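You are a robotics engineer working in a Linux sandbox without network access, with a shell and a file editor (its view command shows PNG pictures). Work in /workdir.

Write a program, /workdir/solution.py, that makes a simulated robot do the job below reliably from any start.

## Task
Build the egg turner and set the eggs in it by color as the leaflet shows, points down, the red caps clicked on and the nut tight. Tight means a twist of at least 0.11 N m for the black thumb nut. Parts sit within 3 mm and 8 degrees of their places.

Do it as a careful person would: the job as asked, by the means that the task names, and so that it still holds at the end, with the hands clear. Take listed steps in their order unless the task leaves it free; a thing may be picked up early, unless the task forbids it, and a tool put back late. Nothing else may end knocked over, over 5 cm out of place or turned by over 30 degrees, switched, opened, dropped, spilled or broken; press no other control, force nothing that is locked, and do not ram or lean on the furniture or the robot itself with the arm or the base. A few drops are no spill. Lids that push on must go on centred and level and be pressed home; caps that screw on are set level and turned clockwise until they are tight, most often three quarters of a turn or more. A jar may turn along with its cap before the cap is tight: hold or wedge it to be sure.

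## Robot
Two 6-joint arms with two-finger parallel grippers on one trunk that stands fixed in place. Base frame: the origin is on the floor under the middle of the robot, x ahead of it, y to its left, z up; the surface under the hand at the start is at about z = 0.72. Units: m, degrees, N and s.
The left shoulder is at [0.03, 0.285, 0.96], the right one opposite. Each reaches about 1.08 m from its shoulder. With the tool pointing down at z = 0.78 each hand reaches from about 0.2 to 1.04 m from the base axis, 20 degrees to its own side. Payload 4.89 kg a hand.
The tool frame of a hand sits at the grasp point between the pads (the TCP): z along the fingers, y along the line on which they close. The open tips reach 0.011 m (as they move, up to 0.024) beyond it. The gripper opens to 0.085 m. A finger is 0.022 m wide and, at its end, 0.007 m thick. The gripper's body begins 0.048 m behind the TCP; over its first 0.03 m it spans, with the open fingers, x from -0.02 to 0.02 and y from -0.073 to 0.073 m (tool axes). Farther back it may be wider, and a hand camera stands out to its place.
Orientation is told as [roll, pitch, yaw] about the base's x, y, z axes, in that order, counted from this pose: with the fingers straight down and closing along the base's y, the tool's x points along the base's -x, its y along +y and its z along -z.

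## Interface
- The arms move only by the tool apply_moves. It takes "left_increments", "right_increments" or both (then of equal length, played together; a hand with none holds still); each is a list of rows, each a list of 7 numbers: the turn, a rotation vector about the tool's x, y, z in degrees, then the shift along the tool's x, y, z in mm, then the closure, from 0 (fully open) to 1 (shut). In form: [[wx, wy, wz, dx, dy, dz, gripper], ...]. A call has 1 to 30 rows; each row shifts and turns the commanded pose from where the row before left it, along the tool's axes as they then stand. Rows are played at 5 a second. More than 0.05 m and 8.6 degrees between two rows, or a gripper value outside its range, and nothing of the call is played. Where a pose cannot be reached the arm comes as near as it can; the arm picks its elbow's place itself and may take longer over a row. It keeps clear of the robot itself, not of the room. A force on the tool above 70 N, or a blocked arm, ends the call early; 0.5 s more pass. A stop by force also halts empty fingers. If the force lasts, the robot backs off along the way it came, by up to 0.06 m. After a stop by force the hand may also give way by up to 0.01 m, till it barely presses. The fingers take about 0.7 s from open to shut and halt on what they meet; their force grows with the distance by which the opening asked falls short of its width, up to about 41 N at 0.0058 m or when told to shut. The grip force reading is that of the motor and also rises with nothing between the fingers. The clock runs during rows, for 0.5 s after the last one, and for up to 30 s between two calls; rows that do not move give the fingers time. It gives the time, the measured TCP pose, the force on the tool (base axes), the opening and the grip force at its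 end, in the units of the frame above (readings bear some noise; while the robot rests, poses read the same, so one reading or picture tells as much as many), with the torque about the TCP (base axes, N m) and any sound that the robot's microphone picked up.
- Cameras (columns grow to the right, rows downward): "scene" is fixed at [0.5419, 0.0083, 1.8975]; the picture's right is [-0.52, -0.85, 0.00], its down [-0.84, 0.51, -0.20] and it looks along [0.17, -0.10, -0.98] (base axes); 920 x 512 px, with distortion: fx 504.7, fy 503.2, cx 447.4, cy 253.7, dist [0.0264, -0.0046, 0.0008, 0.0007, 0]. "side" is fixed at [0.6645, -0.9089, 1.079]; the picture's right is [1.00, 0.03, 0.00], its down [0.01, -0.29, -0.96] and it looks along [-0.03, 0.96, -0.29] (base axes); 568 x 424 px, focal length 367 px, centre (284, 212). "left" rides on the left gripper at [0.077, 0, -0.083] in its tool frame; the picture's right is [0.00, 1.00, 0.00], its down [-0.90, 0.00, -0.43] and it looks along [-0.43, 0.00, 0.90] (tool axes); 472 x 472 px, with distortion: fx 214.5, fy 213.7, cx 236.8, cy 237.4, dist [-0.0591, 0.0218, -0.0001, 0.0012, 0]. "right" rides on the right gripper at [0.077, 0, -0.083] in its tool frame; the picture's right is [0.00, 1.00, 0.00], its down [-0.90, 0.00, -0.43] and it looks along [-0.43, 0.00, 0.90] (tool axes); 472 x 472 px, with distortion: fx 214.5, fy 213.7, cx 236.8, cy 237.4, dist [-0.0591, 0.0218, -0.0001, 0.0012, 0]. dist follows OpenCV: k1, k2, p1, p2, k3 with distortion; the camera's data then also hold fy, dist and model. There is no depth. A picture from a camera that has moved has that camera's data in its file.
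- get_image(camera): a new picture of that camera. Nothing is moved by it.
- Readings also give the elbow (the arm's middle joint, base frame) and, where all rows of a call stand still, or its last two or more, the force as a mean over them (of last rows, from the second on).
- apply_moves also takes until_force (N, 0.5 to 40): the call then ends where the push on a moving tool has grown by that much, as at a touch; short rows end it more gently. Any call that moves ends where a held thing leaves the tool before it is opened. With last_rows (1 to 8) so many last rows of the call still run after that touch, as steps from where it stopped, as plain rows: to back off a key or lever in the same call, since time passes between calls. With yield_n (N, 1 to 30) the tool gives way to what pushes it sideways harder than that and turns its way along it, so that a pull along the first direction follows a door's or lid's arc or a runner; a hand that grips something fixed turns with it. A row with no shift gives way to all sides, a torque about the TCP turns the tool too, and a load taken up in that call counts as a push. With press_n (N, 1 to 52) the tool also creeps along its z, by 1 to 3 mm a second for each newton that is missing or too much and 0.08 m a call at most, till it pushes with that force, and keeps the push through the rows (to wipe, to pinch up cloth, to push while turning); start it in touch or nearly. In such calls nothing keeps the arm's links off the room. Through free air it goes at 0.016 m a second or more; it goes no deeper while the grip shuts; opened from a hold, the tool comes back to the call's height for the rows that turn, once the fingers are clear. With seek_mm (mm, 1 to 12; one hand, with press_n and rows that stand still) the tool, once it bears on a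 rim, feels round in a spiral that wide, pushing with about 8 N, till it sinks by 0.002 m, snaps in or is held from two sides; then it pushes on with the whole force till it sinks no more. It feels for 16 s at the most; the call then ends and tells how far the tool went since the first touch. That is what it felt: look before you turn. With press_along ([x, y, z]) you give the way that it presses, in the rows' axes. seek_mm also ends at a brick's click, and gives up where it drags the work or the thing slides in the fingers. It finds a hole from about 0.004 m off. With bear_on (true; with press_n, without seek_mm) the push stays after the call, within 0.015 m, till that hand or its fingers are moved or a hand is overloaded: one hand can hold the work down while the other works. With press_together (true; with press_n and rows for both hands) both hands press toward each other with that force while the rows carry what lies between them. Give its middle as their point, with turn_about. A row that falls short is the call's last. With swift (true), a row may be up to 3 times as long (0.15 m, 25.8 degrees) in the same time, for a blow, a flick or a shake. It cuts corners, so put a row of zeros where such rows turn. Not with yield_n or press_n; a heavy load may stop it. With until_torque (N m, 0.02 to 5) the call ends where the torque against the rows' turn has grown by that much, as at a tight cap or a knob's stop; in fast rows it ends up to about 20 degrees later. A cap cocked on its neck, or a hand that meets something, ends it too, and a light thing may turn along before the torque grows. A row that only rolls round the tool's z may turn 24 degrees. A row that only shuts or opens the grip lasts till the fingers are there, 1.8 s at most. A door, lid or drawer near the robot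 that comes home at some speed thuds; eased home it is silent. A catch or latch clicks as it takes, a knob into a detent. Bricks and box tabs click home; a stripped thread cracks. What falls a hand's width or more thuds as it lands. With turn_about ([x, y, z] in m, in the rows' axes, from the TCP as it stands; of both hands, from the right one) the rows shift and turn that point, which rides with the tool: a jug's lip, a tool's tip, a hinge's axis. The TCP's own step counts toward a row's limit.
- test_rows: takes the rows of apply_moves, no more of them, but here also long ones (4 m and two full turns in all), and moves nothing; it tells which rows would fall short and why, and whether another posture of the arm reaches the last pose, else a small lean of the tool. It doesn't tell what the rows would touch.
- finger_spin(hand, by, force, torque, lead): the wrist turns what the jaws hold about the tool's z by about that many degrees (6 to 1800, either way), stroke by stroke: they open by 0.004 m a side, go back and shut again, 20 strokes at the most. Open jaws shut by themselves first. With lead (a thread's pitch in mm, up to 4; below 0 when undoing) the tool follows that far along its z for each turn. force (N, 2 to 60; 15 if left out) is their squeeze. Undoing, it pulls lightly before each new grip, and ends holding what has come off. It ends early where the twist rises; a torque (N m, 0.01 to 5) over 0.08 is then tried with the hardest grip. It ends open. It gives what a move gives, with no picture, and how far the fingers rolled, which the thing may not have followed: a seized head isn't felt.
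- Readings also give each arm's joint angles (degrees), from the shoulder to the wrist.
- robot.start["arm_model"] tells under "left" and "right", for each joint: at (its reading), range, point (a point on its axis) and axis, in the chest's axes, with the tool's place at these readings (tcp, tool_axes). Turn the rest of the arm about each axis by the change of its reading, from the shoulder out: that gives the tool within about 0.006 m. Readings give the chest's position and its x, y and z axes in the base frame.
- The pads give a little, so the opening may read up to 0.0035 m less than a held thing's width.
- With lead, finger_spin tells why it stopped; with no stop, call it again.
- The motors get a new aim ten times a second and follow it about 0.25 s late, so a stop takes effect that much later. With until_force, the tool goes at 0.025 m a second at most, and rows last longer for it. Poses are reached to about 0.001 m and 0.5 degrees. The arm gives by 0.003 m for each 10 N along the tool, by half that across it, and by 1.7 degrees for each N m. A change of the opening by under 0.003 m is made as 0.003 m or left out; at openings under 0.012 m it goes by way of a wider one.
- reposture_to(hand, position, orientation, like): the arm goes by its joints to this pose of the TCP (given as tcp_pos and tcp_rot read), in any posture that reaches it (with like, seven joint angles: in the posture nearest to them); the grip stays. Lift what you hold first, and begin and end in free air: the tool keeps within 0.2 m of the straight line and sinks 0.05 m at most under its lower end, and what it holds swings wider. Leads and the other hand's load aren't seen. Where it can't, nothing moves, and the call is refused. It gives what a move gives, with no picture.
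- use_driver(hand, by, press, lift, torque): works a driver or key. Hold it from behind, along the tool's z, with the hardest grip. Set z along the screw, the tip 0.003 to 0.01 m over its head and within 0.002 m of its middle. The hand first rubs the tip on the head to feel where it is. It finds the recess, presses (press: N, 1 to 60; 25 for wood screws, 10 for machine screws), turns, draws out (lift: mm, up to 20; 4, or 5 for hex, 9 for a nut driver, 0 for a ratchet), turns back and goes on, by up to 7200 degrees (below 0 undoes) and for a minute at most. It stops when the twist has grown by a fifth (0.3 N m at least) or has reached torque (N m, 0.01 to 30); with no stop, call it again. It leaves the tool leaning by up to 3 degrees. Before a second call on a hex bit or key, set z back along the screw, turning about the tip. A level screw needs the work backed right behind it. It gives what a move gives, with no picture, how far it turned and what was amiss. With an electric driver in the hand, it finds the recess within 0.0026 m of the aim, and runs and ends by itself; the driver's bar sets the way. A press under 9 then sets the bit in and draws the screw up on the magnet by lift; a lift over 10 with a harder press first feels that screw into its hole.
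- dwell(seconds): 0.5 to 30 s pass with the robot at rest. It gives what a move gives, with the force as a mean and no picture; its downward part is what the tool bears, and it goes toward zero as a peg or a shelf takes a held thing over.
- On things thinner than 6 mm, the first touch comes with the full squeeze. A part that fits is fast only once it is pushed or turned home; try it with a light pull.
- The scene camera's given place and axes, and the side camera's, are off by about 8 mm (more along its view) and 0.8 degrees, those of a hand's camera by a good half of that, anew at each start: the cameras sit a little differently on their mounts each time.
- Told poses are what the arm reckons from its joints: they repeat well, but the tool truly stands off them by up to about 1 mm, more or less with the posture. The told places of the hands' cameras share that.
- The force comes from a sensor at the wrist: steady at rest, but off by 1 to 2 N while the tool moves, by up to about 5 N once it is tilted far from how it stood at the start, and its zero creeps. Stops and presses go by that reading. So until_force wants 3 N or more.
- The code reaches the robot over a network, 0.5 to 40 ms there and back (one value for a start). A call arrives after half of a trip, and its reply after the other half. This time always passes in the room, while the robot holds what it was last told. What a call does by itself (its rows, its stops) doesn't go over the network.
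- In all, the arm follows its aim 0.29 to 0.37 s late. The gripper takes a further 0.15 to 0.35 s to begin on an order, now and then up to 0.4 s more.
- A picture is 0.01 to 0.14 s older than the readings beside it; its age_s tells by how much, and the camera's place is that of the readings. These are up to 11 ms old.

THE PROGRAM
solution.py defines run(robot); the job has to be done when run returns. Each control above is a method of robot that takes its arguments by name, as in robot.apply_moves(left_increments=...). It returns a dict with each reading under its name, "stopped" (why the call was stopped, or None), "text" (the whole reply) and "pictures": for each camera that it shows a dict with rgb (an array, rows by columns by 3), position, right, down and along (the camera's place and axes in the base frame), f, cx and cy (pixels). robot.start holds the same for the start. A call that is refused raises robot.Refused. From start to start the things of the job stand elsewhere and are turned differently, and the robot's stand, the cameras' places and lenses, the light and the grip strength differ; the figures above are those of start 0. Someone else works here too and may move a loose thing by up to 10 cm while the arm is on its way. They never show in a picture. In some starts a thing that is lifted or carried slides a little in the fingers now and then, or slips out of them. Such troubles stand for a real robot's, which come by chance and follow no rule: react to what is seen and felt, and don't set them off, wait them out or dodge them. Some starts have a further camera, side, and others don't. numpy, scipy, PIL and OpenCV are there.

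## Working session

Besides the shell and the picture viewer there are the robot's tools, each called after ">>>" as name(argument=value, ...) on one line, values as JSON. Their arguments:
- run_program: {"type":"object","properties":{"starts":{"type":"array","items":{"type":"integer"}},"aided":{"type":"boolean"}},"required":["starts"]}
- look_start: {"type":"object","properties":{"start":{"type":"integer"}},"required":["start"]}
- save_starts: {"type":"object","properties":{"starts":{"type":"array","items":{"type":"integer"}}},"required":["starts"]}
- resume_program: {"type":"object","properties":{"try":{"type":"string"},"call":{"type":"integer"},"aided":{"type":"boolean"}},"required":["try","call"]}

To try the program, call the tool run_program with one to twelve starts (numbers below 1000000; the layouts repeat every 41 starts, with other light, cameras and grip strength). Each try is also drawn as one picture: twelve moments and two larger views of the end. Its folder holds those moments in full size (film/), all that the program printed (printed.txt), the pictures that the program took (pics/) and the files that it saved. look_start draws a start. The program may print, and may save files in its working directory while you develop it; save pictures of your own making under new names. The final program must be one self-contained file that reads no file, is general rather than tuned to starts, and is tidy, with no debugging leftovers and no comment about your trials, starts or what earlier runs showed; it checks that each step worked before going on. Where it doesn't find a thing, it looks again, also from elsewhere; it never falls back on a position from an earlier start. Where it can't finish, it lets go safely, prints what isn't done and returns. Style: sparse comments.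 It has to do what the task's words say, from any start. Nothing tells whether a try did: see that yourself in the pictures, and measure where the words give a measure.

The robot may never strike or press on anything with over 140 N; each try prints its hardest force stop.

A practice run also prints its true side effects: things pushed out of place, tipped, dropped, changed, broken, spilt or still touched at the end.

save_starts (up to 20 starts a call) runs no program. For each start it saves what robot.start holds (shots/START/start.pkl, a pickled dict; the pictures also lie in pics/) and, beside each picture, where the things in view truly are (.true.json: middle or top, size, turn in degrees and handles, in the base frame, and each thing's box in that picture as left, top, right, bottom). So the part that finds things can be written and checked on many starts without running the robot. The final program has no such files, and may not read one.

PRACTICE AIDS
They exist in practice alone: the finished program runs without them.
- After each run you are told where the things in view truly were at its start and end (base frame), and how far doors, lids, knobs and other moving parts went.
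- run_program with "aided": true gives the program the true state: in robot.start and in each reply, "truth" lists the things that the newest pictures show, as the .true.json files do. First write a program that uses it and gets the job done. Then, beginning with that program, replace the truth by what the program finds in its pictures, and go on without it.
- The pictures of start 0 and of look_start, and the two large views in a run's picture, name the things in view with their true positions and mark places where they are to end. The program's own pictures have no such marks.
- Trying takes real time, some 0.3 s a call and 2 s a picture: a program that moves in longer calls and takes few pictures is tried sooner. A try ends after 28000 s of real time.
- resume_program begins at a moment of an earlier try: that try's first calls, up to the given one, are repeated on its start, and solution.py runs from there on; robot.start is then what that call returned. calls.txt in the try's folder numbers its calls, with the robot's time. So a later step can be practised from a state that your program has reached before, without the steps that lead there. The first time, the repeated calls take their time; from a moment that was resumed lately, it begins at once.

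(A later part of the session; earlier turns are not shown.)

```bash
cd /workdir && cat src/a_geometry.py src/b_models.py
```

```text
"""Builds the egg turner as its leaflet shows and sets the eggs in it. Lengths are in mm, angles in degrees."""
import functools
import itertools

import cv2
import numpy as np
from scipy import linalg, ndimage
from scipy.spatial.transform import Rotation

TABLE = 720.0
X, Y, Z = np.eye(3)


# ---------------------------------------------------------------- geometry

def norm(v):
    return np.linalg.norm(v, axis=-1)


def unit(v):
    v = np.asarray(v, float)
    return v / np.maximum(norm(v), 1e-12)[..., None]


def turn(vector):
    return cv2.Rodrigues(np.radians(np.asarray(vector, float)))[0]


def turn_of(R):
    return np.degrees(Rotation.from_matrix(R).as_rotvec())


def swing(a, b):
    """The shortest turn that takes direction a to direction b, as a rotation vector."""
    axis = np.cross(a, b)
    if norm(axis) < 1e-9:
        axis = np.cross(a, X if abs(a[0]) < 0.9 else Y)
    return unit(axis) * angle(a, b)


def angle(a, b):
    return np.degrees(np.arccos(np.clip(unit(a) @ unit(b), -1, 1)))


def wrap(a):
    return (a + 180.0) % 360.0 - 180.0


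def pose(p=(0, 0, 0), R=None):
    T = np.eye(4)
    T[:3, 3] = p
    if R is not None:
        T[:3, :3] = R
    return T


def flat(x, y, z=TABLE, yaw=0.0):
    return pose((x, y, z), turn(Z * yaw))


def yaw_of(T):
    return np.degrees(np.arctan2(T[1, 0], T[0, 0]))


def inv(T):
    return pose(-T[:3, :3].T @ T[:3, 3], T[:3, :3].T)


def apply(T, P):
    return np.asarray(P, float) @ T[:3, :3].T + T[:3, 3]


def shifted(T, by):
    return pose(T[:3, 3] + by, T[:3, :3])


def raised(T, by):
    return shifted(T, Z * by)


def twist(v):
    return pose(v[:3], turn(v[3:]))


def moved(T, by):
    return pose(T[:3, 3] + by[:3], turn(by[3:]) @ T[:3, :3])


def difference(A, B):
    """The shift and turn, in the room's axes, that move B to A."""
    return np.r_[A[:3, 3] - B[:3, 3], turn_of(A[:3, :3] @ B[:3, :3].T)]


def within(A, B, distance, degrees):
    off = difference(A, B)
    return norm(off[:3]) < distance and norm(off[3:]) < degrees


def line(a, b, step):
    a, b = np.asarray(a, float), np.asarray(b, float)
    n = max(2, int(norm(b - a) / step + 0.37))
    return a + np.outer((np.arange(n) + 0.5) / n, b - a), np.tile(unit(b - a), (n, 1))


def circle(centre, radius, step):
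    n = max(12, int(2 * np.pi * radius / step + 0.37))
    a = (np.arange(n) + 0.5) * 2 * np.pi / n
    out = np.stack([np.cos(a), np.sin(a), 0 * a], 1)
    return np.asarray(centre, float) + radius * out, np.cross(Z, out)


def joined(pairs):
    return tuple(np.concatenate(column) for column in zip(*pairs))


def slab(o, d, lo, hi):
    d = np.where(np.abs(d) < 1e-9, 1e-9, d)
    a, b = (lo - o) / d, (hi - o) / d
    return np.minimum(a, b), np.maximum(a, b)


def round_span(o, D):
    """Where rays from o enter and leave the unit circle or sphere."""
    a, b = np.maximum((D * D).sum(1), 1e-12), D @ o
    root = b * b - a * (o @ o - 1)
    half = np.sqrt(np.maximum(root, 0))
    return np.where(root > 0, (-b - half) / a, np.inf), np.where(root > 0, (-b + half) / a, -np.inf)


class Box:
    def __init__(self, x, y, z, at=None):
        self.lo, self.hi = np.sort(np.array([x, y, z], float), 1).T
        self.at = np.eye(4) if at is None else at

    def hit(self, o, D):
        near, far = slab(o, D, self.lo, self.hi)
        t = near.max(1)
        return np.where((t < far.min(1)) & (t > 0), t, np.inf), np.eye(3)[near.argmax(1)]

    def edges(self, step):
        out = []
        for k in range(3):
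            for u, v in itertools.product((self.lo, self.hi), repeat=2):
                a = self.lo.copy()
                a[k - 1], a[k - 2] = u[k - 1], v[k - 2]
                b = a.copy()
                b[k] = self.hi[k]
                out.append(line(a, b, step))
        return out

    def outline(self, eye, step):
        return []

    def corners(self):
        return np.array(list(itertools.product(*zip(self.lo, self.hi))))

    def distance(self, P):
        q = np.maximum(self.lo - P, P - self.hi)
        return norm(np.maximum(q, 0)) + np.minimum(q.max(1), 0)


class Tube:
    def __init__(self, radius, z, at=None, bore=0.0, rims=None):
        self.radius, self.z, self.bore, self.rims = radius, sorted(z), bore, z if rims is None else rims
        self.at = np.eye(4) if at is None else at

    def hit(self, o, D):
        a, b = slab(o[2], D[:, 2], *self.z)
        c, d = round_span(o[:2] / self.radius, D[:, :2] / self.radius)
        t, end = np.maximum(a, c), np.minimum(b, d)
        if self.bore:
            e, f = round_span(o[:2] / self.bore, D[:, :2] / self.bore)
            t = np.where((t > e) & (t < f), f, t)
        t = np.where((t < end) & (t > 0), t, np.inf)
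        side = unit((o + D * np.minimum(t, 1e5)[:, None]) * (1, 1, 0))
        return t, np.where((t == a)[:, None], Z, side)

    def edges(self, step):
        return [circle(Z * z, r, step) for z in self.rims for r in (self.radius, self.bore) if r]

    def outline(self, eye, step):
        spread = np.arccos(min(1.0, self.radius / max(norm(eye[:2]), 1e-6)))
        spots = [self.radius * np.array([np.cos(a), np.sin(a)])
                 for a in np.arctan2(eye[1], eye[0]) + np.array([spread, -spread])]
        return [line([*s, self.z[0]], [*s, self.z[1]], step) for s in spots]

    def corners(self):
        return np.array(list(itertools.product(*[(-self.radius, self.radius)] * 2, self.z)))

    def distance(self, P):
        r = norm(P[:, :2])
        across = np.maximum(r - self.radius, self.bore - r) if self.bore else r - self.radius
        q = np.stack([across, np.maximum(self.z[0] - P[:, 2], P[:, 2] - self.z[1])], 1)
        return norm(np.maximum(q, 0)) + np.minimum(q.max(1), 0)


class Ovoid:
    """An egg about its middle, with its point toward -z."""

    def __init__(self, radius, half, taper):
        self.axes, self.taper, self.at = np.array([radius, radius, half]), taper, np.eye(4)

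    def surface(self, S):
        P = S * self.axes
        P[:, :2] *= 1 + self.taper * S[:, 2:]
        return P

    def hit(self, o, D):
        t = round_span(o / self.axes, D / self.axes)[0]
        return np.where(t > 0, t, np.inf), unit(o + D * np.minimum(t, 1e5)[:, None])

    def corners(self):
        return np.array(list(itertools.product((-1, 1), repeat=3))) * self.axes

    def rim(self, eye, count=72):
        """Points of the outline as seen from eye, with the outward normals there."""
        w = unit(eye / self.axes)
        around = circle((0, 0, 0), 1.0, 2 * np.pi / count)[0] @ turn(swing(Z, w)).T
        low, high = np.full(count, -0.6), np.full(count, 1.3)
        for _ in range(11):
            mid = (low + high) / 2
            S = around * np.cos(mid)[:, None] + np.outer(np.sin(mid), w)
            P, k = self.surface(S), 1 + self.taper * S[:, 2]
            N = S / self.axes
            N[:, :2] /= k[:, None]
            N[:, 2] -= (1 - S[:, 2] ** 2) * self.taper / (k * self.axes[2])
            facing = ((eye - P) * N).sum(1) > 0
            low, high = np.where(facing, low, mid), np.where(facing, mid, high)
        return P, unit(N)

    def distance(self, P):
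        k = 1 + self.taper * np.clip(P[:, 2:] / self.axes[2], -1, 1)
        S = np.hstack([P[:, :2] / k, P[:, 2:]]) / self.axes
        r = np.maximum(norm(S), 1e-6)
        return r * (r - 1) / np.maximum(norm(S / self.axes), 1e-9)


class Shape:
    """A body made of solids. Marks are edges on its surface that no solid has, such as holes."""

    def __init__(self, solids, marks=(), step=2.0):
        self.solids, self.step = solids, step
        self.backs = [inv(s.at) for s in solids]
        self.round = solids[0] if isinstance(solids[0], Ovoid) else None
        if self.round:
            self.points = self.round.surface(unit(np.random.default_rng(0).normal(size=(400, 3))))
        else:
            pairs = [(apply(s.at, P), T @ s.at[:3, :3].T) for s in solids for P, T in s.edges(step)]
            self.points, self.tangents = joined(pairs + list(marks))
            self.marked = np.arange(len(self.points)) >= sum(len(P) for P, _ in pairs)
        self.lo, self.hi = self.points.min(0) - 0.5, self.points.max(0) + 0.5
        self.centre = np.zeros(3) if self.round else (self.lo + self.hi) / 2
        self.radius = norm(self.points - self.centre).max() + 1
        self.few, self.recent = self.points[::max(1, len(self.points) // 200)], []

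    def hit(self, o, D):
        best, normal = np.full(len(D), np.inf), np.zeros_like(D)
        for solid, back in zip(self.solids, self.backs):
            t, n = solid.hit(apply(back, o), D @ back[:3, :3].T)
            nearer = t < best
            best[nearer], normal[nearer] = t[nearer], n[nearer] @ back[:3, :3]
        return best, normal

    def distance(self, P):
        return np.min([s.distance(apply(b, P)) for s, b in zip(self.solids, self.backs)], 0)

    def edges(self, eye):
        """The edge points seen from eye, the outward direction across each, and whether it is on the outline."""
        for earlier, edges in self.recent:
            if norm(eye - earlier) < 0.015 * norm(eye):
                return edges
        self.recent = [(eye, self.trace(eye))] + self.recent[:30]
        return self.recent[0][1]

    def trace(self, eye):
        if self.round:
            P, M = self.round.rim(eye)
            return P, M, np.ones(len(P), bool)
        sides = [(apply(s.at, P), T @ s.at[:3, :3].T) for s, b in zip(self.solids, self.backs)
                 for P, T in s.outline(apply(b, eye), self.step)]
        P, T = joined([(self.points, self.tangents)] + sides)
        M, far = unit(np.cross(T, P - eye)), norm(P - eye)
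        (ta, na), (tb, nb) = (self.hit(eye, unit(P + 0.1 * s * M - eye)) for s in (1, -1))
        nearest = np.minimum(ta, tb)
        marked = np.r_[self.marked, np.zeros(len(P) - len(self.marked), bool)]
        outer = np.isinf(ta) != np.isinf(tb)
        crease = (np.abs((na * nb).sum(1)) < 0.8) | (np.maximum(ta, tb) > far + 4)
        grazing = np.arange(len(P)) >= len(self.marked)
        seen = (nearest > far - 0.8 - 2 * grazing) & (nearest < far + 4) & (outer | crease | marked)
        return P[seen], np.where((ta < tb)[:, None], -M, M)[seen], outer[seen]


# ---------------------------------------------------------------- the things

SLOTS = (-35.0, 35.0, 105.0)
EGG_ORDER = ("white", "blue", "brown")
LINK_X, POCKET_Y, RING_X = 75.0, -105.0, 37.0
MOTOR_SEAT, CRADLE_SEAT, TRUNNION, PIN_TOP, STUD_TOP, BAR_SEAT, BAR_TOP = 8.0, 20.0, 35.0, 64.0, 76.0, 66.0, 74.0
EGG_IN_RING, EGG_IN_CUP = 22.6, 38.3
CUPS = [(x, y) for x in (-75.0, 0.0, 75.0) for y in (-37.5, 37.5)]
OPEN = 85.3


def frame_shape():
    solids = [Box((-94.4, 94.4), (-141.8, 141.8), (2.5, 6.4))]
    ends = np.r_[-65.2, np.add.outer(SLOTS, (-4.7, 4.7)).ravel(), 135.2].reshape(-1, 2)
    for s in (1, -1):
        solids += [Box((s * 79.6, s * 88.1), (-65.2, 135.2), (6.4, 51))]
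        solids += [Box((s * 79.6, s * 88.1), end, (51, 62)) for end in ends]
        solids += [Box(LINK_X + s * np.array([15.6, 19]), POCKET_Y + np.array([-24, 24]), (6.4, 22)),
                   Box(LINK_X + np.array([-15.6, 15.6]), POCKET_Y + s * np.array([20.6, 24]), (6.4, 22))]
    return Shape(solids, step=3.0)


def cradle_shape():
    solids = [Box((-15, 15), (-7, 7), (0, 8)), Tube(3, (45, PIN_TOP), pose(X * LINK_X))]
    for s in (1, -1):
        solids += [Tube(23, (0, 8), pose(X * s * RING_X), bore=17), Box((s * 59, s * 72), (-7, 7), (0, 8)),
                   Box((s * 72, s * 78), (-9, 9), (0, 45)), Tube(3.5, (s * 78, s * 94), pose(Z * TRUNNION, turn(Y * 90)))]
    return Shape(solids)


def finger_drop(opening):
    """How much farther the pads stand out than when the jaws are wide open."""
    return np.sqrt(57.5 ** 2 - (opening / 2 - 5.65) ** 2) - 44


def pad_boxes(opening):
    h, d = opening / 2, finger_drop(opening)
    return [Box((-9.7, 9.7), (s * (h - 0.35), s * (h + 7.85)), (d - 26.5, d + 11.05)) for s in (1, -1)]


@functools.lru_cache(None)
def gripper_shape(opening):
    h, d = opening / 2, finger_drop(opening)
    solids = pad_boxes(opening) + [Box((-21, 21), (-38, 38), (-98, -53)), Tube(40, (-190, -96))]
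    for s in (1, -1):
        solids += [Box((-8, 8), (s * (h + 7), s * (h + 14)), (d - 27, d - 6)),
                   Box((-14, 14), (s * (h + 2), s * (h + 31)), (d - 46, d - 26))]
        for a, b, half in (((0, s * 13.2, -77.5), (0, s * (h + 7.5), d - 33.5), 19.5),
                           ((0, s * (31.2 + 0.73 * h), d - 87), (0, s * (h + 25.5), d - 40), 14)):
            link = np.subtract(b, a)
            solids.append(Box((-half, half), (-6, 6), (-6, norm(link) + 6), pose(a, turn(swing(Z, link)))))
    return Shape(solids, step=4.0)


class Kind:
    """Period is the turn after which it looks the same (0: round); rests are the ways it can lie; above
    steel it has not its own colour."""

    def __init__(self, name, shape, colour, period, rests=(), steel=np.inf):
        self.name, self.shape, self.colour, self.period, self.steel = name, shape, colour, period, steel
        self.rests = []
        for R in map(turn, ((0, 0, 0), *rests)):
            self.rests.append(pose(Z * -(shape.points @ R[2]).min(), R))
        if not shape.round:
            self.rests[0] = np.eye(4)


EGG_SHAPE = Shape([Ovoid(21.4, 28.5, 0.07)])
PADS = Kind("pads", Shape(pad_boxes(OPEN), step=1.0), "black", 180)
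FRAME = Kind("frame", frame_shape(), "white", 180)
LEAFLET = Kind("leaflet", Shape([Box((0, 9), (-205, 205), (0, 300), pose(R=turn(Y * 30))),
                                 Box((5, 180), (-205, 205), (0, 3))], step=8.0), "white", 360)
BOARD = Kind("egg board", Shape([Box((-110, 110), (-72, 72), (0, 8))]
                                + [Tube(24, (8, 24), pose((x, y, 0)), bore=18) for x, y in CUPS], step=3.0), "board", 180)
CRADLE = Kind("cradle", cradle_shape(), "yellow", 180, [X * 110.7, X * -110.7], steel=45.1)
MOTOR = Kind("motor", Shape([Box((-19.5, 19.5), (-14.4, 14.4), (0, 51.7)), Tube(11, (51.7, 57.6), rims=(57.6,)),
                             Tube(3, (57.6, STUD_TOP), rims=(STUD_TOP,))], step=1.5),
             "black", 180, [X * 90, Y * 90], steel=51.8)
BAR = Kind("link bar", Shape([Box((-114, 114), (-7, 7), (0, 7)), Box((-20, 20), (-3, 3), (7, 22))],
                             [circle((x, 0, 7), 3.75, 1.2) for x in (-105, -35, 35, 105)]), "navy", 180, [X * 90])
CAP = Kind("cap", Shape([Tube(7.8, (0, 12.5)), Tube(4.8, (12.5, 15.6), rims=(15.6,))], [circle((0, 0, 0), 3, 1.0)], step=1.0),
           "red", 0, [Y * 90, Y * 180])
NUT = Kind("thumb nut", Shape([Tube(12.8, (0, 12.2), rims=(0,)), Tube(11.8, (12.2, 13.6), bore=3, rims=(13.6,))], step=1.0),
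           "black", 0, [Y * 90])
EGGS = [Kind(colour + " egg", EGG_SHAPE, colour, 0, [Y * 90]) for colour in EGG_ORDER]


class Thing:
    def __init__(self, kind, at):
        self.kind, self.shape, self.at = kind, kind.shape, at
        self.base, self.seat, self.lost = None, None, False

    @property
    def middle(self):
        return apply(self.at, self.shape.centre)

    @property
    def lean(self):
        return angle(self.at[:3, 2], Z)

    @property
    def points(self):
        return apply(self.at, self.shape.few)

    def distance(self, P):
        return self.shape.distance(apply(inv(self.at), P))
```

```bash
cd /workdir && cat src/f_plan.py
```

```text
# ---------------------------------------------------------------- planning

BULK = Shape([Box((-17, 17), (-17, 17), (-34, 4), MOUNT), Box((-64, -36), (-16, 16), (-122, -84)),
              Tube(42, (-140, -120)), Tube(48, (-200, -170))], step=8.0).points


@functools.lru_cache(None)
def hand_points(opening):
    """Points on the pads' edges and on the rest of the hand."""
    h, d = opening / 2, finger_drop(opening)
    pads = Shape([Box((-11, 11), (s * h, s * (h + 7.5)), (d - 26.5, d + 11)) for s in (1, -1)], step=4.0).points
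    corners = np.array(list(itertools.product((-11, 11), (-h - 7.5, -h, h, h + 7.5), (d + 11,))))
    rest = gripper_shape(opening).points
    return np.vstack([pads, corners]), np.vstack([rest[rest[:, 2] < d - 5.9][::2], BULK])


def gap_to(P, things, most):
    """The least distance from the points to the things, if under most."""
    lo, hi = P.min(0), P.max(0)
    for thing in things:
        middle = thing.middle
        if norm(middle - np.clip(middle, lo, hi)) < thing.shape.radius + most:
            local = apply(inv(thing.at), P)
            near = ((local > thing.shape.lo - most) & (local < thing.shape.hi + most)).all(1)
            if near.any():
                most = min(most, thing.shape.distance(local[near]).min())
    return most


def hand_gap(arm, T, opening, things, most=12.0, load=None):
    """How near the hand, its wrist and its load come to the things and the table."""
    pads, rest = (apply(T, P) for P in hand_points(round(opening)))
    joints = arm.solve(T)[3][:3]
    if pads[:, 2].min() < TABLE - 1:
        return -1.0
    gap = min(most, rest[:, 2].min() - TABLE, joints[:, 2].min() - TABLE - 70)
    gap = gap_to(joints, things, gap + 70) - 70
    return gap_to(np.vstack([pads, rest] + ([] if load is None else [apply(T, load)])), things, gap)


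class Pinch:
    """A way to take a thing: the middle of the grip and the closing direction (None: any across its axis) in the
    thing's axes, its width, how far the tips should pass the middle, and the height on it that they stay above."""

    def __init__(self, middle, across, width, bite, floor, cost=0.0):
        self.middle, self.across, self.width = np.array(middle, float), across, width
        self.bite, self.floor, self.cost = bite, floor, cost


PINCHES = {CRADLE: [Pinch((0, 0, 4), Y, 14, 3, 1.2)],
           BAR: [Pinch((0, 0, 15), Y, 6, 7, 9.2), Pinch((0, 0, 15), X, 40, 5, 9.2, cost=10)]
           + [Pinch((x, 0, 4), Y, 14, 3, 1.2, cost=6) for x in (-66, 66)],
           MOTOR: [Pinch((0, 0, 40), Y, 30, 14, 22), Pinch((0, 0, 40), X, 40, 14, 22)],
           CAP: [Pinch((0, 0, 8), None, 16, 5, 2.5)], NUT: [Pinch((0, 0, 7), None, 26, 5, 2.2)],
           **{kind: [Pinch((0, 0, 0), None, 43, 9, -28)] for kind in EGGS}}


def closing_directions(thing, pinch):
    R = thing.at[:3, :3]
    if pinch.across is not None:
        ways = [R @ pinch.across]
    elif thing.lean < 20 or thing.lean > 160:
        ways = [unit(np.cross(turn(Z * yaw) @ X, R[:, 2])) for yaw in range(0, 180, 15)]
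    else:
        level = unit(np.cross(Z, R[:, 2]))
        ways = [turn(R[:, 2] * roll) @ level for roll in ((0, 15, -15, 30, -30) if thing.shape.round else (0,))]
    return [s * way for way in ways if abs(way[2]) < 0.52 for s in (1, -1)]


def grasps(thing):
    """Tool poses in which the jaws can close on the thing, each with its pinch and a cost."""
    pitches = (0, 4, -4, 8, -8, 13, -13, 19, -19, 26, -26) if thing.lean < 20 else range(-60, 43, 6)
    for pinch in PINCHES[thing.kind]:
        middle, tip = apply(thing.at, pinch.middle), finger_drop(pinch.width) + 11
        corners = np.array(list(itertools.product((-11, 11), (-pinch.width / 2 - 7.5, pinch.width / 2 + 7.5), (tip,))))
        for y, pitch in itertools.product(closing_directions(thing, pinch), pitches):
            z = turn(y * -pitch) @ unit(y * y[2] - Z)
            R = np.array([np.cross(y, z), y, z]).T
            back = tip - pinch.bite
            for up, floor in ((Z, TABLE + 1.2), (thing.at[:3, 2], thing.at[:3, 2] @ thing.at[:3, 3] + pinch.floor)):
                if z @ up < -0.2:
                    back = max(back, (floor - ((middle + corners @ R.T) @ up).min()) / -(z @ up))
            if back < tip + (-5 if thing.shape.round else 4.5):
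                yield pose(middle - back * z, R), pinch, pinch.cost + angle(z, -Z) / 6


def hold_of(T, thing):
    """How a thing lies in the tool's axes. A round one is spun so that its y points along the tool's."""
    hold = inv(T) @ thing.at
    return hold if thing.kind.period else hold @ flat(0, 0, 0, np.degrees(np.arctan2(-hold[1, 0], hold[1, 1])))


class Goal:
    """Where a thing is to go: seats to choose from, on a base or in the room, and the height of the first touch."""

    def __init__(self, base, seats, entry, steepest=70.0):
        self.base, self.seats, self.entry, self.steepest = base, seats, entry, steepest

    def pose(self, index):
        return self.base.at @ self.seats[index] if self.base else self.seats[index]


class Plan:
    def __init__(self, cost, arm, thing, pinch, grasp, opening):
        self.cost, self.arm, self.thing, self.pinch, self.grasp, self.opening = cost, arm, thing, pinch, grasp, opening


def reach_cost(arm, T, lift=30.0):
    """None if the arm can't come down on T from above, else a cost that grows near the end of its reach."""
    (slack, roll, _, _), above = arm.solve(T), arm.solve(raised(T, lift))[0]
    if min(slack, above) < 1.5 or abs(roll) > 168:
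        return None
    return max(0.0, 14 - min(slack, above)) / 3 + max(0.0, abs(roll) - 100) / 50


def column_gap(arm, T, opening, things, most, height):
    gap = most
    for h in np.arange(0, height, 12.0):
        gap = hand_gap(arm, backed(T, h), opening, things, gap)
        if gap < 0:
            break
    return gap


def best_place(arm, thing, hold, goal, width, things, roll=0.0, limit=np.inf):
    """The cheapest of the goal's poses for a thing held in that way: its cost, its index and the opening to let go."""
    options, best = [], (limit, None, None)
    for index in range(len(goal.seats)):
        T = goal.pose(index) @ inv(hold)
        lean = angle(T[:3, 2], -Z)
        cost = reach_cost(arm, T, goal.entry + 5) if lean <= goal.steepest and abs(T[2, 1]) < 0.52 else None
        if cost is not None:
            options.append((cost + lean / 6 + abs(arm.solve(T)[1] - roll) / 70, index, T))
    for cost, index, T in sorted(options, key=lambda option: option[0]):
        if cost >= best[0]:
            break
        for extra, spare in ((0.0, 12), (1.0, 7)):
            gap = column_gap(arm, T, width + spare, things, 4.0, 50)
            if gap > 0.8 and cost + extra + (4 - gap) < best[0]:
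                best = cost + extra + (4 - gap), index, width + spare
            if gap > 3:
                break
    return best


def best_plan(arms, candidates, goal, scene, limit=60.0):
    """The cheapest way for one of the arms to bring one of the things to the goal. Arms maps each to a cost."""
    options, best = [], None
    for thing in candidates:
        for (T, pinch, cost), arm in itertools.product(grasps(thing), arms):
            reach = reach_cost(arm, T)
            if reach is not None:
                roll = arm.solve(T)[1]
                cost += reach + arms[arm] + abs(roll - arm.solve(arm.now)[1]) / 70 + norm(T[:3, 3] - arm.now[:3, 3]) / 400
                lean = abs(angle(T[:3, 2], -thing.at[:3, 2]) - angle(goal.seats[0][:3, 2], Z))
                if lean <= goal.steepest + 1:
                    options.append((cost + lean / 6, cost, arm, thing, pinch, T, roll))
    hopeless = set()
    for least, cost, arm, thing, pinch, T, roll in sorted(options, key=lambda option: option[0]):
        hold = hold_of(T, thing)
        key = (arm, pinch, *np.round(hold[:3, :3] * 40).ravel())
        if least >= limit:
            break
        if key in hopeless:
            continue
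        others = scene.besides(thing)
        for extra, spare in ((0.0, 16), (1.5, 9)):
            gap = column_gap(arm, T, pinch.width + spare, others, 7.0, 85)
            total = cost + extra + 0.8 * (7 - gap)
            if gap > 1.2 and hand_gap(arm, T, pinch.width + spare, [thing], 2.0) > 1.0 and total + least - cost < limit:
                place, index, _ = best_place(arm, thing, hold, goal, pinch.width, others, roll, limit - total)
                if index is not None:
                    best, limit = Plan(total + place, arm, thing, pinch, T, pinch.width + spare), total + place
                elif best is None:
                    hopeless.add(key)
            if gap > 6:
                break
    return best


def free_cups(scene, egg):
    for board in scene.of(BOARD):
        for xy in CUPS:
            p = np.array([*xy, EGG_IN_CUP])
            if gap_to(apply(board.at, [p]), scene.besides(egg, board), 25.0) >= 25:
                yield board, p


@functools.lru_cache(None)
def leaning_in_cup(lean):
    """The pose of an egg that leans so in a cup, from that of an upright one: as low as the rim lets it."""
    rim, R = circle((0, 0, 24 - EGG_IN_CUP), 18, 2.0)[0], turn(Y * lean)
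    poses = (pose((x, 0, z), R) for z in np.arange(0, 8, 0.25) for x in sorted(np.arange(-6, 6.1, 0.25), key=abs))
    return next(T for T in poses if EGG_SHAPE.distance(apply(inv(T), rim)).min() > -0.05)


def free_spots(scene, thing, rest, effort, yaws):
    """Goals on clear patches of the table for a thing that rests so and is turned by one of the yaws."""
    points, others = apply(rest, thing.shape.few), scene.besides(thing)
    corners = apply(rest, [thing.shape.lo, thing.shape.hi])
    grid = [np.array([x, y, TABLE]) for x in range(400, 1000, 35) for y in range(-600, 800, 35)]
    for p in sorted((p for p in grid if scene.on_table(p, 60)), key=effort):
        if gap_to(np.array([p + 10 * Z]), others, 45.0) >= 45:
            seats = [T @ rest for T in (flat(*p, yaw) for yaw in yaws) if gap_to(apply(T, points), others, 20.0) >= 20
                     and all(scene.on_table(q, 25) for q in apply(T, corners))]
            if seats:
                yield Goal(None, seats + [T @ HALF_TURN for T in seats if abs(rest[2, 2]) < 0.9 and not thing.kind.period], 5)


def route(arm, goal, things, lowest=0):
    """Poses from where the hand is to the goal: up, across as low as is clear of the things, and down."""
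    start = arm.now
    opening = max(arm.opening, OPEN * (1 - arm.closure))
    load = apply(arm.hold, arm.held.shape.few) if arm.held else None
    ends = min(hand_gap(arm, T, opening, things, 18.0, load) for T in (start, goal))
    best = (-np.inf, None)
    for rise, pull in sorted(itertools.product(range(lowest, 300, 25), (0, 90, 180)), key=lambda o: o[0] + o[1]):
        z = max(start[2, 3], goal[2, 3]) + rise
        first = start if rise == 0 and start[2, 3] > z - 40 else arm.within_reach(raised(start, z - start[2, 3]))
        last = goal if rise == 0 and goal[2, 3] > z - 150 else arm.within_reach(raised(goal, z - goal[2, 3]))
        fine, path = [], []
        for step, out in ((14.0, fine), (45.0, path)):
            across = arm.between(first, last, step, step / 5.5)
            bow = pull * np.sin(np.pi * np.arange(1, len(across) + 1) / len(across))
            out += [shifted(T, -X * b) for T, b in zip(across, bow)]
        gap = 18.0
        for T in fine + (arm.between(last, goal, 14.0) if last is not goal else []):
            gap = hand_gap(arm, T, opening, things, gap, load)
            if gap <= best[0]:
                break
        if gap > best[0]:
            up = arm.between(start, first) + [first] if first is not start else []
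            down = [last] + arm.between(last, goal) if last is not goal else []
            best = gap, up + path + down
            if gap > min(16.0, ends - 0.5) and (gap > 8 or rise >= 50):
                break
    return best[1]
```

```bash
cd /workdir && cat src/g_job.py
```

```text
# ---------------------------------------------------------------- the job

ANY_YAW = range(0, 360, 15)
HOVER = 70.0
EGG_SQUEEZE = 40.0
CAP_PUSH = 50.0
NUT_TWIST, NUT_PITCH = 0.16, 1.0
TRIM = stiffness((1, 1, 0.15, 0.02, 0.02, 0.2))


class Mishap(Exception):
    """Something went wrong that another attempt may mend."""


class Step(Goal):
    """A part and its seat in the frame. Caps and the nut are done only once they are fast as well."""

    def __init__(self, name, kind, frame, place, yaws, entry, steepest=70.0):
        super().__init__(frame, [flat(*place, yaw) for yaw in yaws], entry, steepest)
        self.name, self.kind, self.thing, self.fast = name, kind, None, kind not in (CAP, NUT)

    @property
    def done(self):
        return bool(self.thing) and self.fast

    def holds(self, thing):
        if thing.kind is not self.kind or (self.kind is CRADLE and thing.at[:3, 0] @ self.base.at[:3, 0] < 0):
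            return False
        above = np.clip(thing.at[2, 3] - self.pose(0)[2, 3], 0, 0 if self.fast else 7.5)
        return alike(self.kind, thing.at, raised(self.pose(0), above), 3, 10 if self.kind in (CAP, NUT) else 5.5)


def leaflet_steps(frame):
    slots = list(enumerate(SLOTS, 1))
    return ([Step(f"cradle {n}", CRADLE, frame, (0, y, CRADLE_SEAT), [0], 42) for n, y in slots]
            + [Step("motor", MOTOR, frame, (LINK_X, POCKET_Y, MOTOR_SEAT), [90, -90], 14),
               Step("link bar", BAR, frame, (LINK_X, 0, BAR_SEAT), [90, -90], 18)]
            + [Step(f"cap {n}", CAP, frame, (LINK_X, y, BAR_TOP), ANY_YAW, 10) for n, y in slots]
            + [Step("thumb nut", NUT, frame, (LINK_X, POCKET_Y, BAR_TOP), ANY_YAW, 10, steepest=4.5)]
            + [Step(f"{side} {kind.name}", kind, frame, (x, y, CRADLE_SEAT + EGG_IN_RING), ANY_YAW, 20)
               for side, x in (("back", RING_X), ("front", -RING_X)) for kind, y in zip(EGGS, SLOTS)])


def centred(hold, pinch, kind):
    """How a thing lies in the hand once the jaws have squared and centred it."""
    if pinch.across is not None:
        way = hold[:3, :3] @ pinch.across
        R = turn(swing(way, Y * np.sign(way[1])))
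    else:
        R = np.eye(3) if kind in EGGS else turn(swing(hold[:3, 2], hold[:3, 2] * (1, 0, 1)))
    R = R @ hold[:3, :3]
    return pose(apply(hold, pinch.middle) * (1, 0, 1) - R @ pinch.middle, R)


class Job:
    def __init__(self, robot):
        self.robot, self.scene, self.steps = robot, Scene(), []
        self.arms = [Arm(robot, side) for side in ("left", "right")]
        self.active, self.headroom = self.arms[0], 0

    # ------------------------------------------------------------ getting about

    def park(self, arm):
        goal = hand_pose((420, arm.sign * 680, 1020), arm.sign * 30)
        if norm((arm.now - goal)[:3, 3]) > 40:
            arm.play(route(arm, goal, self.scene.besides(arm.held), self.headroom))

    def travel(self, arm, goal):
        self.active = arm
        self.park(self.arms[arm is self.arms[0]])
        for _ in range(2):
            stopped = arm.play(route(arm, goal, self.scene.besides(arm.held), self.headroom))
            self.check_hold(arm)
            if not stopped or within(arm.now, goal, 10, 5):
                return
            self.headroom = min(self.headroom + 50, 100)
        raise Mishap("the way was blocked")

    def check_hold(self, arm):
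        if arm.held and arm.opening < arm.gripped - 1.5:
            thing, arm.held = arm.held, None
            arm.rise(50)
            self.find_again(thing)
            raise Mishap(f"the {thing.kind.name} slipped out")

    # ------------------------------------------------------------ looking

    def look_from(self, x, left_y, right_y, z):
        paths = [arm.between(arm.now, arm.within_reach(hand_pose((x, y, z)), 20))
                 for arm, y in zip(self.arms, (left_y, right_y))]
        self.arms[0].play(paths[0], (self.arms[1], paths[1]))
        return [arm.look() for arm in self.arms]

    def outlook(self, arm, spot, height, roll, pitch=0.0):
        """A pose from which the arm's camera looks down on a spot, as near to it as is in reach and clear."""
        out = unit((spot - arm.shoulder) * (1, 1, 0))
        load = apply(arm.hold, arm.held.shape.few) if arm.held else None
        aim = hand_pose((*spot[:2], TABLE + 30), np.degrees(np.arctan2(out[1], out[0])) + roll, pitch)
        for back in range(0, 400, 20):
            T = shifted(aim, (height - 30) * aim[:3, 2] / aim[2, 2] - back * out)
            if arm.reaches(T, 10) and hand_gap(arm, T, OPEN, self.scene.besides(arm.held), 20.0, load) > 15:
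                break
        return arm.within_reach(T, 10)

    def inspect(self, spot, height, rolls=(-80, 0, 80), pitch=12.0, arm=None):
        """Pictures of a spot from several sides."""
        holding = [a for a in self.arms if a.held]
        arm = arm or min(holding or self.arms, key=lambda a: norm((self.outlook(a, spot, height, 0)[:3, 3] - spot)[:2])
                         + 50 * (a is not self.active) + norm(spot - a.shoulder) / 20)
        if not arm.held:
            arm.shape_jaws(OPEN)
        views = []
        for roll in rolls[::-1 if arm.solve(arm.now)[1] > 0 else 1]:
            self.travel(arm, self.outlook(arm, spot, height, roll, pitch))
            views.append(arm.look())
        return views

    def survey(self):
        scene, pictures = self.scene, self.robot.start["pictures"]
        views = [View(pictures[arm.side], arm.camera, arm.opening) for arm in self.arms if arm.side in pictures]
        for stand in ((520, 330, -200, 1080), (700, 250, -150, 1120), (600, 600, 100, 1120), (600, 0, -500, 1120)):
            views += self.look_from(*stand)
            if scene.find_frame(views):
                break
        else:
            raise Mishap("the frame wasn't found")
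        x, y, _ = scene.frame.middle
        views += self.look_from(x, y + 300, y - 350, 1060)
        for arm in self.arms[::-1]:
            close = self.inspect(scene.frame.middle - 10 * X, 195, (-70, 0, 70), 0.0, arm)
            fit = calibrate(arm.camera, [v for v in views if v.camera is arm.camera] + close, scene.frame)
            scene.frame.at = fit.at
            views.append(close[1])
        scene.find_table(views)
        scene.gather(views)
        self.steps = leaflet_steps(scene.frame)
        self.search(scene.frame.middle)

    def search(self, near, height=200.0):
        """Looks for what is missing, first near a place and then farther and farther from it."""
        scene = self.scene
        grid = [np.array([x, y, TABLE]) for x in range(400, 1101, 175) for y in range(-800, 1100, 230)]
        seats = [Thing(s.kind, raised(s.pose(0), h)) for s in self.steps if not s.thing for h in (0, 5)[:2 - s.fast]]
        for spot in [near] + sorted(filter(scene.on_table, grid), key=lambda p: norm(p - near)):
            if not scene.missing():
                return
            views = self.inspect(spot, height)
            for base in [scene.frame] + scene.of(BOARD):
                if norm(base.middle - spot) < 200:
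                    self.follow(base, views)
            scene.gather(views, spot, [t for t in seats if norm(t.middle - spot) < 200])

    def follow(self, base, views):
        """Keeps track of the frame or the board, which may have been pushed."""
        if self.scene.refit(base, views, FLAT, 8) is False:
            if base is self.scene.frame:
                self.scene.find_frame(views)
            else:
                base.lost = True

    def find_again(self, thing):
        thing.lost, thing.base = True, None
        self.search(thing.middle)

    # ------------------------------------------------------------ taking things

    def plan(self, things, goal, arms=None):
        costs = {arm: 4.0 * (arm is not self.active) for arm in arms or self.arms}
        return best_plan(costs, things, goal, self.scene)

    def sight(self, arm, thing):
        """Looks at a thing that is about to be taken. False if it isn't there."""
        prior = stiffness((8, 8, 0.6, 3, 3, 6)) if thing.kind in EGGS else FLAT
        return self.scene.refit(thing, [arm.look()], prior, 6) is not False

    def approach(self, plan, goal):
        """Brings the hand over the thing and plans anew on what it sees there, till the plan stands."""
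        arm, thing = plan.arm, plan.thing
        for _ in range(4):
            arm.shape_jaws(plan.opening)
            self.travel(arm, arm.within_reach(backed(plan.grasp, HOVER), 1.0))
            before = thing.at
            if not self.sight(arm, thing):
                self.find_again(thing)
                if thing.lost or not alike(thing.kind, before, thing.at, 4, 8):
                    raise Mishap(f"the {thing.kind.name} wasn't where it had been")
                self.travel(arm, arm.within_reach(backed(plan.grasp, HOVER), 1.0))
            old, plan = plan, self.plan([thing], goal, [arm])
            if plan is None:
                break
            if within(old.grasp, plan.grasp, 15, 20):
                return plan
        raise Mishap(f"no way to take the {thing.kind.name} showed")

    def pick(self, plan):
        arm, thing, pinch = plan.arm, plan.thing, plan.pinch
        arm.shape_jaws(plan.opening)
        heights = [HOVER - 5, *np.arange(HOVER - 15, -1, -5)]
        arm.play([arm.within_reach(backed(plan.grasp, h), 1.0) for h in heights], until_force=5)
        before, trouble = thing.at, None
        if arm.now[2, 3] - plan.grasp[2, 3] > 3:
            trouble = "the fingers met something over the"
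        elif self.sight(arm, thing) and not alike(thing.kind, before, thing.at, 3, 8):
            trouble = "the hand had to come again for the"
        else:
            arm.jaws(EGG_SQUEEZE if thing.kind in EGGS else 0)
            if abs(arm.opening - pinch.width) > 2.2 + (thing.kind in EGGS) * -0.4:
                arm.jaws(plan.opening)
                trouble = "the fingers missed the"
        if trouble:
            arm.rise(HOVER)
            self.find_again(thing)
            raise Mishap(f"{trouble} {thing.kind.name}")
        arm.held, arm.hold = thing, centred(hold_of(arm.now, thing), pinch, thing.kind)
        arm.gripped, arm.heard, thing.base = arm.opening, "", None
        arm.rise(40)
        self.check_hold(arm)
        self.slid(arm, arm.look())

    def slid(self, arm, view):
        """Whether the thing has slid in the fingers; if so, notes how it lies now."""
        thing, axes = arm.held, arm.now[:3, :3]
        covers = self.scene.covers([view], thing)
        kept = Fit(thing, [view], stiffness((0.3, 0.15, 0.2, 0.1, 0.3, 0.1), axes), 1.5, covers)
        fits = [Fit(Thing(thing.kind, moved(thing.at, np.r_[axes @ shift, axes @ Y * roll])), [view],
                    stiffness((1.5, 0.15, 1.5, 0.2, 5, 0.2), axes), 4, covers)
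                for shift, roll in [(0 * Z, 0), (5 * Z, 0), (4 * X, 0), (-4 * X, 0), (0 * Z, 10), (0 * Z, -10)]
                [:1 if kept.sharp > 0.7 else None]]
        best = max(fits, key=lambda fit: fit.sharp - 0.01 * norm(fit.thing.middle - thing.middle))
        if best.sharp < max(0.45, kept.sharp + 0.12):
            return False
        thing.at, arm.hold = best.at, inv(arm.now) @ best.at
        return True

    # ------------------------------------------------------------ putting them down

    def aim(self, arm, seat, height):
        return arm.within_reach(raised(seat, height) @ inv(arm.hold), 0.5)

    def height(self, arm, seat):
        return arm.held.middle[2] - apply(seat, arm.held.shape.centre)[2]

    def line_up(self, arm, goal, index):
        """Looks at the thing in the hand and at its seat, and brings it right over the seat. False if either has
        moved so far that the way there needs planning again."""
        for _ in range(3):
            before, view = self.aim(arm, goal.pose(index), 0), arm.look()
            self.slid(arm, view)
            if goal.base and self.scene.refit(goal.base, [view], TRIM, 3) is False:
                self.follow(goal.base, self.inspect(goal.base.middle, 200, (-50, 50)))
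                self.search(goal.base.middle)
                return False
            if not within(before, self.aim(arm, goal.pose(index), 0), 6, 4):
                return False
            T = self.aim(arm, goal.pose(index), goal.entry + 3)
            settled = norm((T - arm.now)[:2, 3]) < 1.5 and arm.now[2, 3] - T[2, 3] < 5
            arm.go(T, 10)
            self.check_hold(arm)
            if settled:
                break
        return True

    def lower(self, arm, seat):
        """Lowers the thing till it bears. Gives its height over the seat."""
        top = self.height(arm, seat)
        deepest = -1.6 if arm.held.kind in EGGS else -3.1
        heights = np.r_[np.arange(top - 3, 5, -3.0), np.arange(min(top - 1, 4.5), deepest, -1.5)]
        arm.play([self.aim(arm, seat, h) for h in heights], until_force=5)
        self.check_hold(arm)
        return self.height(arm, seat)

    def insert(self, arm, goal, index):
        """Brings the thing down into its seat, feeling for the way in if it stops short. False if it isn't in."""
        kind, seat, fitted = arm.held.kind, goal.pose(index), isinstance(goal, Step)
        short = {CAP: 5.0, NUT: 8.0}.get(kind, 2.0) if fitted else 6.0
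        if self.lower(arm, seat) > short and fitted and kind not in EGGS:
            arm.press(10, 5, seek_mm=3)
            self.check_hold(arm)
        if self.height(arm, seat) > short + 1:
            return False
        if fitted and kind is CAP:
            arm.press(CAP_PUSH, 10)
            goal.fast = bool(arm.heard)
        elif fitted and kind is NUT:
            arm.spin(360, NUT_TWIST, NUT_PITCH)
        elif fitted and self.slid(arm, arm.look()):
            return alike(kind, arm.held.at, seat, 2.5, 3)
        return True

    def put(self, arm, goal, width):
        thing, scene = arm.held, self.scene
        for _ in range(4):
            _, index, opening = best_place(arm, thing, arm.hold, goal, width, scene.besides(thing), arm.solve(arm.now)[1])
            if index is None:
                raise Mishap(f"the {thing.kind.name} lies badly in the hand")
            self.travel(arm, self.aim(arm, goal.pose(index), goal.entry + 15))
            if self.line_up(arm, goal, index):
                if self.insert(arm, goal, index):
                    break
                arm.rise(goal.entry + 10 - self.height(arm, goal.pose(index)))
        else:
            raise Mishap(f"the {thing.kind.name} didn't go in")
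        arm.held, thing.base = None, goal.base
        scene.move(thing, raised(goal.pose(index), 5 * (thing.kind is NUT and isinstance(goal, Step))))
        arm.jaws(opening)
        arm.rise(55)
        self.confirm(arm, thing)

    def confirm(self, arm, thing):
        """Checks that a thing just let go of is where it was left; if not, finds out where it is."""
        before = thing.at
        shows = self.scene.refit(thing, [arm.look()], stiffness((1, 1, 0.3, 1, 1, 1)), 3)
        if shows is False or not alike(thing.kind, before, thing.at, 2.3, 4):
            self.find_again(thing)

    def carry(self, plan, goal):
        plan = self.approach(plan, goal)
        self.pick(plan)
        self.put(plan.arm, goal, plan.pinch.width)

    def stopovers(self, thing, goal):
        """Places to set a thing down on its way to the goal, the handiest first."""
        target, kind = goal.pose(0), thing.kind

        def effort(p):
            return max(norm(p - arm.shoulder) for arm in self.arms) + norm(p - target[:3, 3]) / 3

        if kind in EGGS:
            cups = sorted(free_cups(self.scene, thing), key=lambda cup: effort(apply(cup[0].at, cup[1])))
            for lean in (0, 30, 60, 90, 120):
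                for board, p in cups if lean == 0 or lean < thing.lean + (-25 if thing.base else 25) else ():
                    yield Goal(board, [flat(*p, yaw) @ leaning_in_cup(lean) @ spin for yaw in ANY_YAW
                                       for spin in (np.eye(4), HALF_TURN)[:1 + (lean > 0)]], 22)
            return
        turns = sorted(range(-180, 180, 15), key=abs)[:13 if kind is CRADLE and thing.lean < 20 else None]
        for rest in kind.rests[:1] + [rest for rest in kind.rests[1:] if 20 < angle(rest[:3, 2], Z) < thing.lean + 25]:
            yield from itertools.islice(free_spots(self.scene, thing, rest, effort, yaw_of(target) + np.array(turns)), 6)

    def rearrange(self, thing, goal):
        """Moves a thing to where, and turns it so that, it can be taken for the goal. False if there is no way."""
        if thing.kind in EGGS:
            views = self.inspect(thing.middle, 120, (-60, 60), 0.0)
            fit = self.scene.match(thing, views, self.scene.covers(views, thing), doubt=4)
            if fit.score < LEAST[thing.kind]:
                self.find_again(thing)
                return True
            self.scene.move(thing, fit.at)
        for stopover in self.stopovers(thing, goal):
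            at, thing.at = thing.at, stopover.pose(0)
            onward = angle(at[:3, 2], Z) > 20 or self.plan([thing], goal)
            thing.at = at
            plan = onward and self.plan([thing], stopover)
            if plan:
                self.carry(plan, stopover)
                return True
        return False

    def set_down(self, arm, goal):
        """Empties the hand: onto a free place if one is in reach, else straight down onto what is below."""
        thing, width = arm.held, arm.gripped + 0.5
        try:
            for stopover in self.stopovers(thing, goal):
                if best_place(arm, thing, arm.hold, stopover, width, self.scene.besides(thing))[1] is not None:
                    self.put(arm, stopover, width)
                    break
        except Mishap as mishap:
            print(f"setting down the {thing.kind.name}: {mishap}")
        if arm.held:
            self.let_go(arm)
            self.find_again(thing)

    def let_go(self, arm):
        fall = arm.held.points[:, 2].min() - TABLE + 3
        arm.play([raised(arm.now, -h) for h in np.arange(0, max(fall, 1), 3.0)], until_force=4)
        arm.held = None
        arm.jaws(arm.gripped + 12)
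        arm.rise(70)

    # ------------------------------------------------------------ making fast

    def over(self, step, opening, tips):
        """The arm, and its most upright pose, that has the fingertips at that height on the axis of the step's seat."""
        spot = apply(step.pose(0), Z * tips)
        for pitch, roll, arm in itertools.product((0, 1, 2, 3, 4, 6, 9, 13), (0, 45, -45, 90, -90),
                                                  sorted(self.arms, key=lambda a: a is not self.active)):
            out = spot - arm.shoulder
            T = hand_pose(spot, np.degrees(np.arctan2(out[1], out[0])), pitch) @ pose(R=turn(Z * roll))
            T = T @ pose(-Z * (finger_drop(opening) + 11))
            if reach_cost(arm, T, 22) is not None and column_gap(arm, T, opening, self.scene.besides(step.thing), 2.0, 30) > 1:
                return arm, T
        raise Mishap(f"the {step.name} is out of reach")

    def come_over(self, step, opening, tips):
        arm, T = self.over(step, opening, tips)
        arm.shape_jaws(opening)
        self.travel(arm, arm.within_reach(raised(T, 35), 1.0))
        self.scene.refit(step.base, [arm.look()], TRIM, 3)
        return self.over(step, opening, tips)

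    def click(self, step):
        """Pushes a cap home with the shut fingertips."""
        arm, T = self.come_over(step, 0, 16)
        arm.heard = ""
        arm.play([arm.within_reach(raised(T, h), 0.5) for h in (25, 15, *np.arange(10, -3, -1.5))], until_force=5)
        arm.press(CAP_PUSH, 12)
        eased = arm.now[2, 3] - T[2, 3]
        arm.rise(50)
        step.fast = bool(arm.heard) or eased < 1

    def tighten(self, step):
        """Runs the nut down its stud till it takes the twist."""
        arm, T = self.come_over(step, 38, 4.5)
        arm.play([arm.within_reach(raised(T, h), 0.5) for h in np.arange(25, -1, -5)], until_force=5)
        for _ in range(3):
            stopped = arm.spin(1020, NUT_TWIST, NUT_PITCH)
            if stopped:
                break
            arm.jaws(38)
            arm.go(T, 10)
        arm.jaws(38)
        arm.rise(55)
        self.scene.move(step.thing, step.pose(0))
        self.confirm(arm, step.thing)
        step.fast = "rose to the torque" in stopped and step.thing.at[2, 3] < step.pose(0)[2, 3] + 2

    # ------------------------------------------------------------ the steps

    def take_stock(self, step):
        """Notes whether the step's seat holds its part."""
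        step.thing = next((t for t in self.scene.besides(*(a.held for a in self.arms)) if step.holds(t)), None)
        if step.thing:
            step.thing.base = step.base
            self.scene.move(step.thing, step.thing.at)
        elif step.kind in (CAP, NUT):
            step.fast = False

    def attempt(self, step):
        if step.thing:
            return self.click(step) if step.kind is CAP else self.tighten(step)
        free = self.scene.besides(step.base, *(s.thing for s in self.steps))
        column = np.vstack([raised(step.pose(0), h)[:3, 3] + step.kind.shape.few @ step.pose(0)[:3, :3].T for h in (0, 15)])
        in_the_way = [t for t in free if t.kind in PINCHES and gap_to(column, [t], 2.0) < 2]
        things = in_the_way or [t for t in free if t.kind is step.kind]
        if not things:
            self.search(self.scene.frame.middle)
            raise Mishap(f"no {step.kind.name} was found")
        plan = self.plan([t for t in things if t.kind is step.kind and t.lean < 20], step)
        if plan:
            self.carry(plan, step)
        elif not any(self.rearrange(thing, step) for thing in things):
            self.find_again(things[0])
            raise Mishap(f"no {step.kind.name} can be reached")

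    def dare(self, step, action, *arguments):
        """Does something toward a step; after a mishap the hands are left empty."""
        try:
            return action(*arguments)
        except (Mishap, self.robot.Refused) as mishap:
            print(f"{step.name}: {mishap}")
            if self.active.held:
                self.set_down(self.active, step)
            return True

    def stand_eggs(self):
        """Stands lying eggs in the board's cups, where they can't roll and aren't fenced in later."""
        for step in self.steps[::-1]:
            for _ in range(3):
                lying = [t for t in self.scene.of(step.kind) if t.kind in EGGS and t.lean > 20]
                if not lying or not self.dare(step, self.rearrange, lying[0], step):
                    break

    def build(self):
        for step in self.steps:
            for _ in range(8):
                if step.done:
                    break
                self.dare(step, self.attempt, step)
                self.take_stock(step)
            if not step.done and step.kind not in EGGS:
                return

    def review(self):
        """Looks at the work from several sides. Eggs that lean and caps that stand proud are to be done again."""
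        scene = self.scene
        views = self.inspect(scene.frame.middle, 170, pitch=22.0)
        self.follow(scene.frame, views)
        for step in [s for s in self.steps if s.done]:
            thing = step.thing
            covers = scene.covers(views, thing)
            fit = scene.match(thing, views, covers, NEAR, 3)
            if fit.sharp > 0.5 and fit.seen > 0.5:
                scene.move(thing, fit.at)
            elif thing.kind in EGGS:
                self.find_again(thing)
            if thing.kind in EGGS:
                self.take_stock(step)
            elif thing.kind is CAP and thing.at[2, 3] > step.pose(0)[2, 3] + 1.3:
                step.fast = False

    def work(self):
        self.survey()
        self.stand_eggs()
        for _ in range(3):
            self.build()
            done = [s for s in self.steps if s.done]
            self.review()
            if all(s.done for s in done):
                break

    def finish(self):
        for arm in sorted(self.arms, key=lambda a: a is not self.active):
            if arm.held:
                self.let_go(arm)
            self.park(arm)
        left = [s.name for s in self.steps if not s.done or not s.holds(s.thing)] if self.steps else ["everything"]
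        print("not done: " + ", ".join(left) if left else "the egg turner is built and loaded")


def run(robot):
    job = Job(robot)
    try:
        job.work()
    except (Mishap, robot.Refused) as mishap:
        print(mishap)
    finally:
        job.finish()
```

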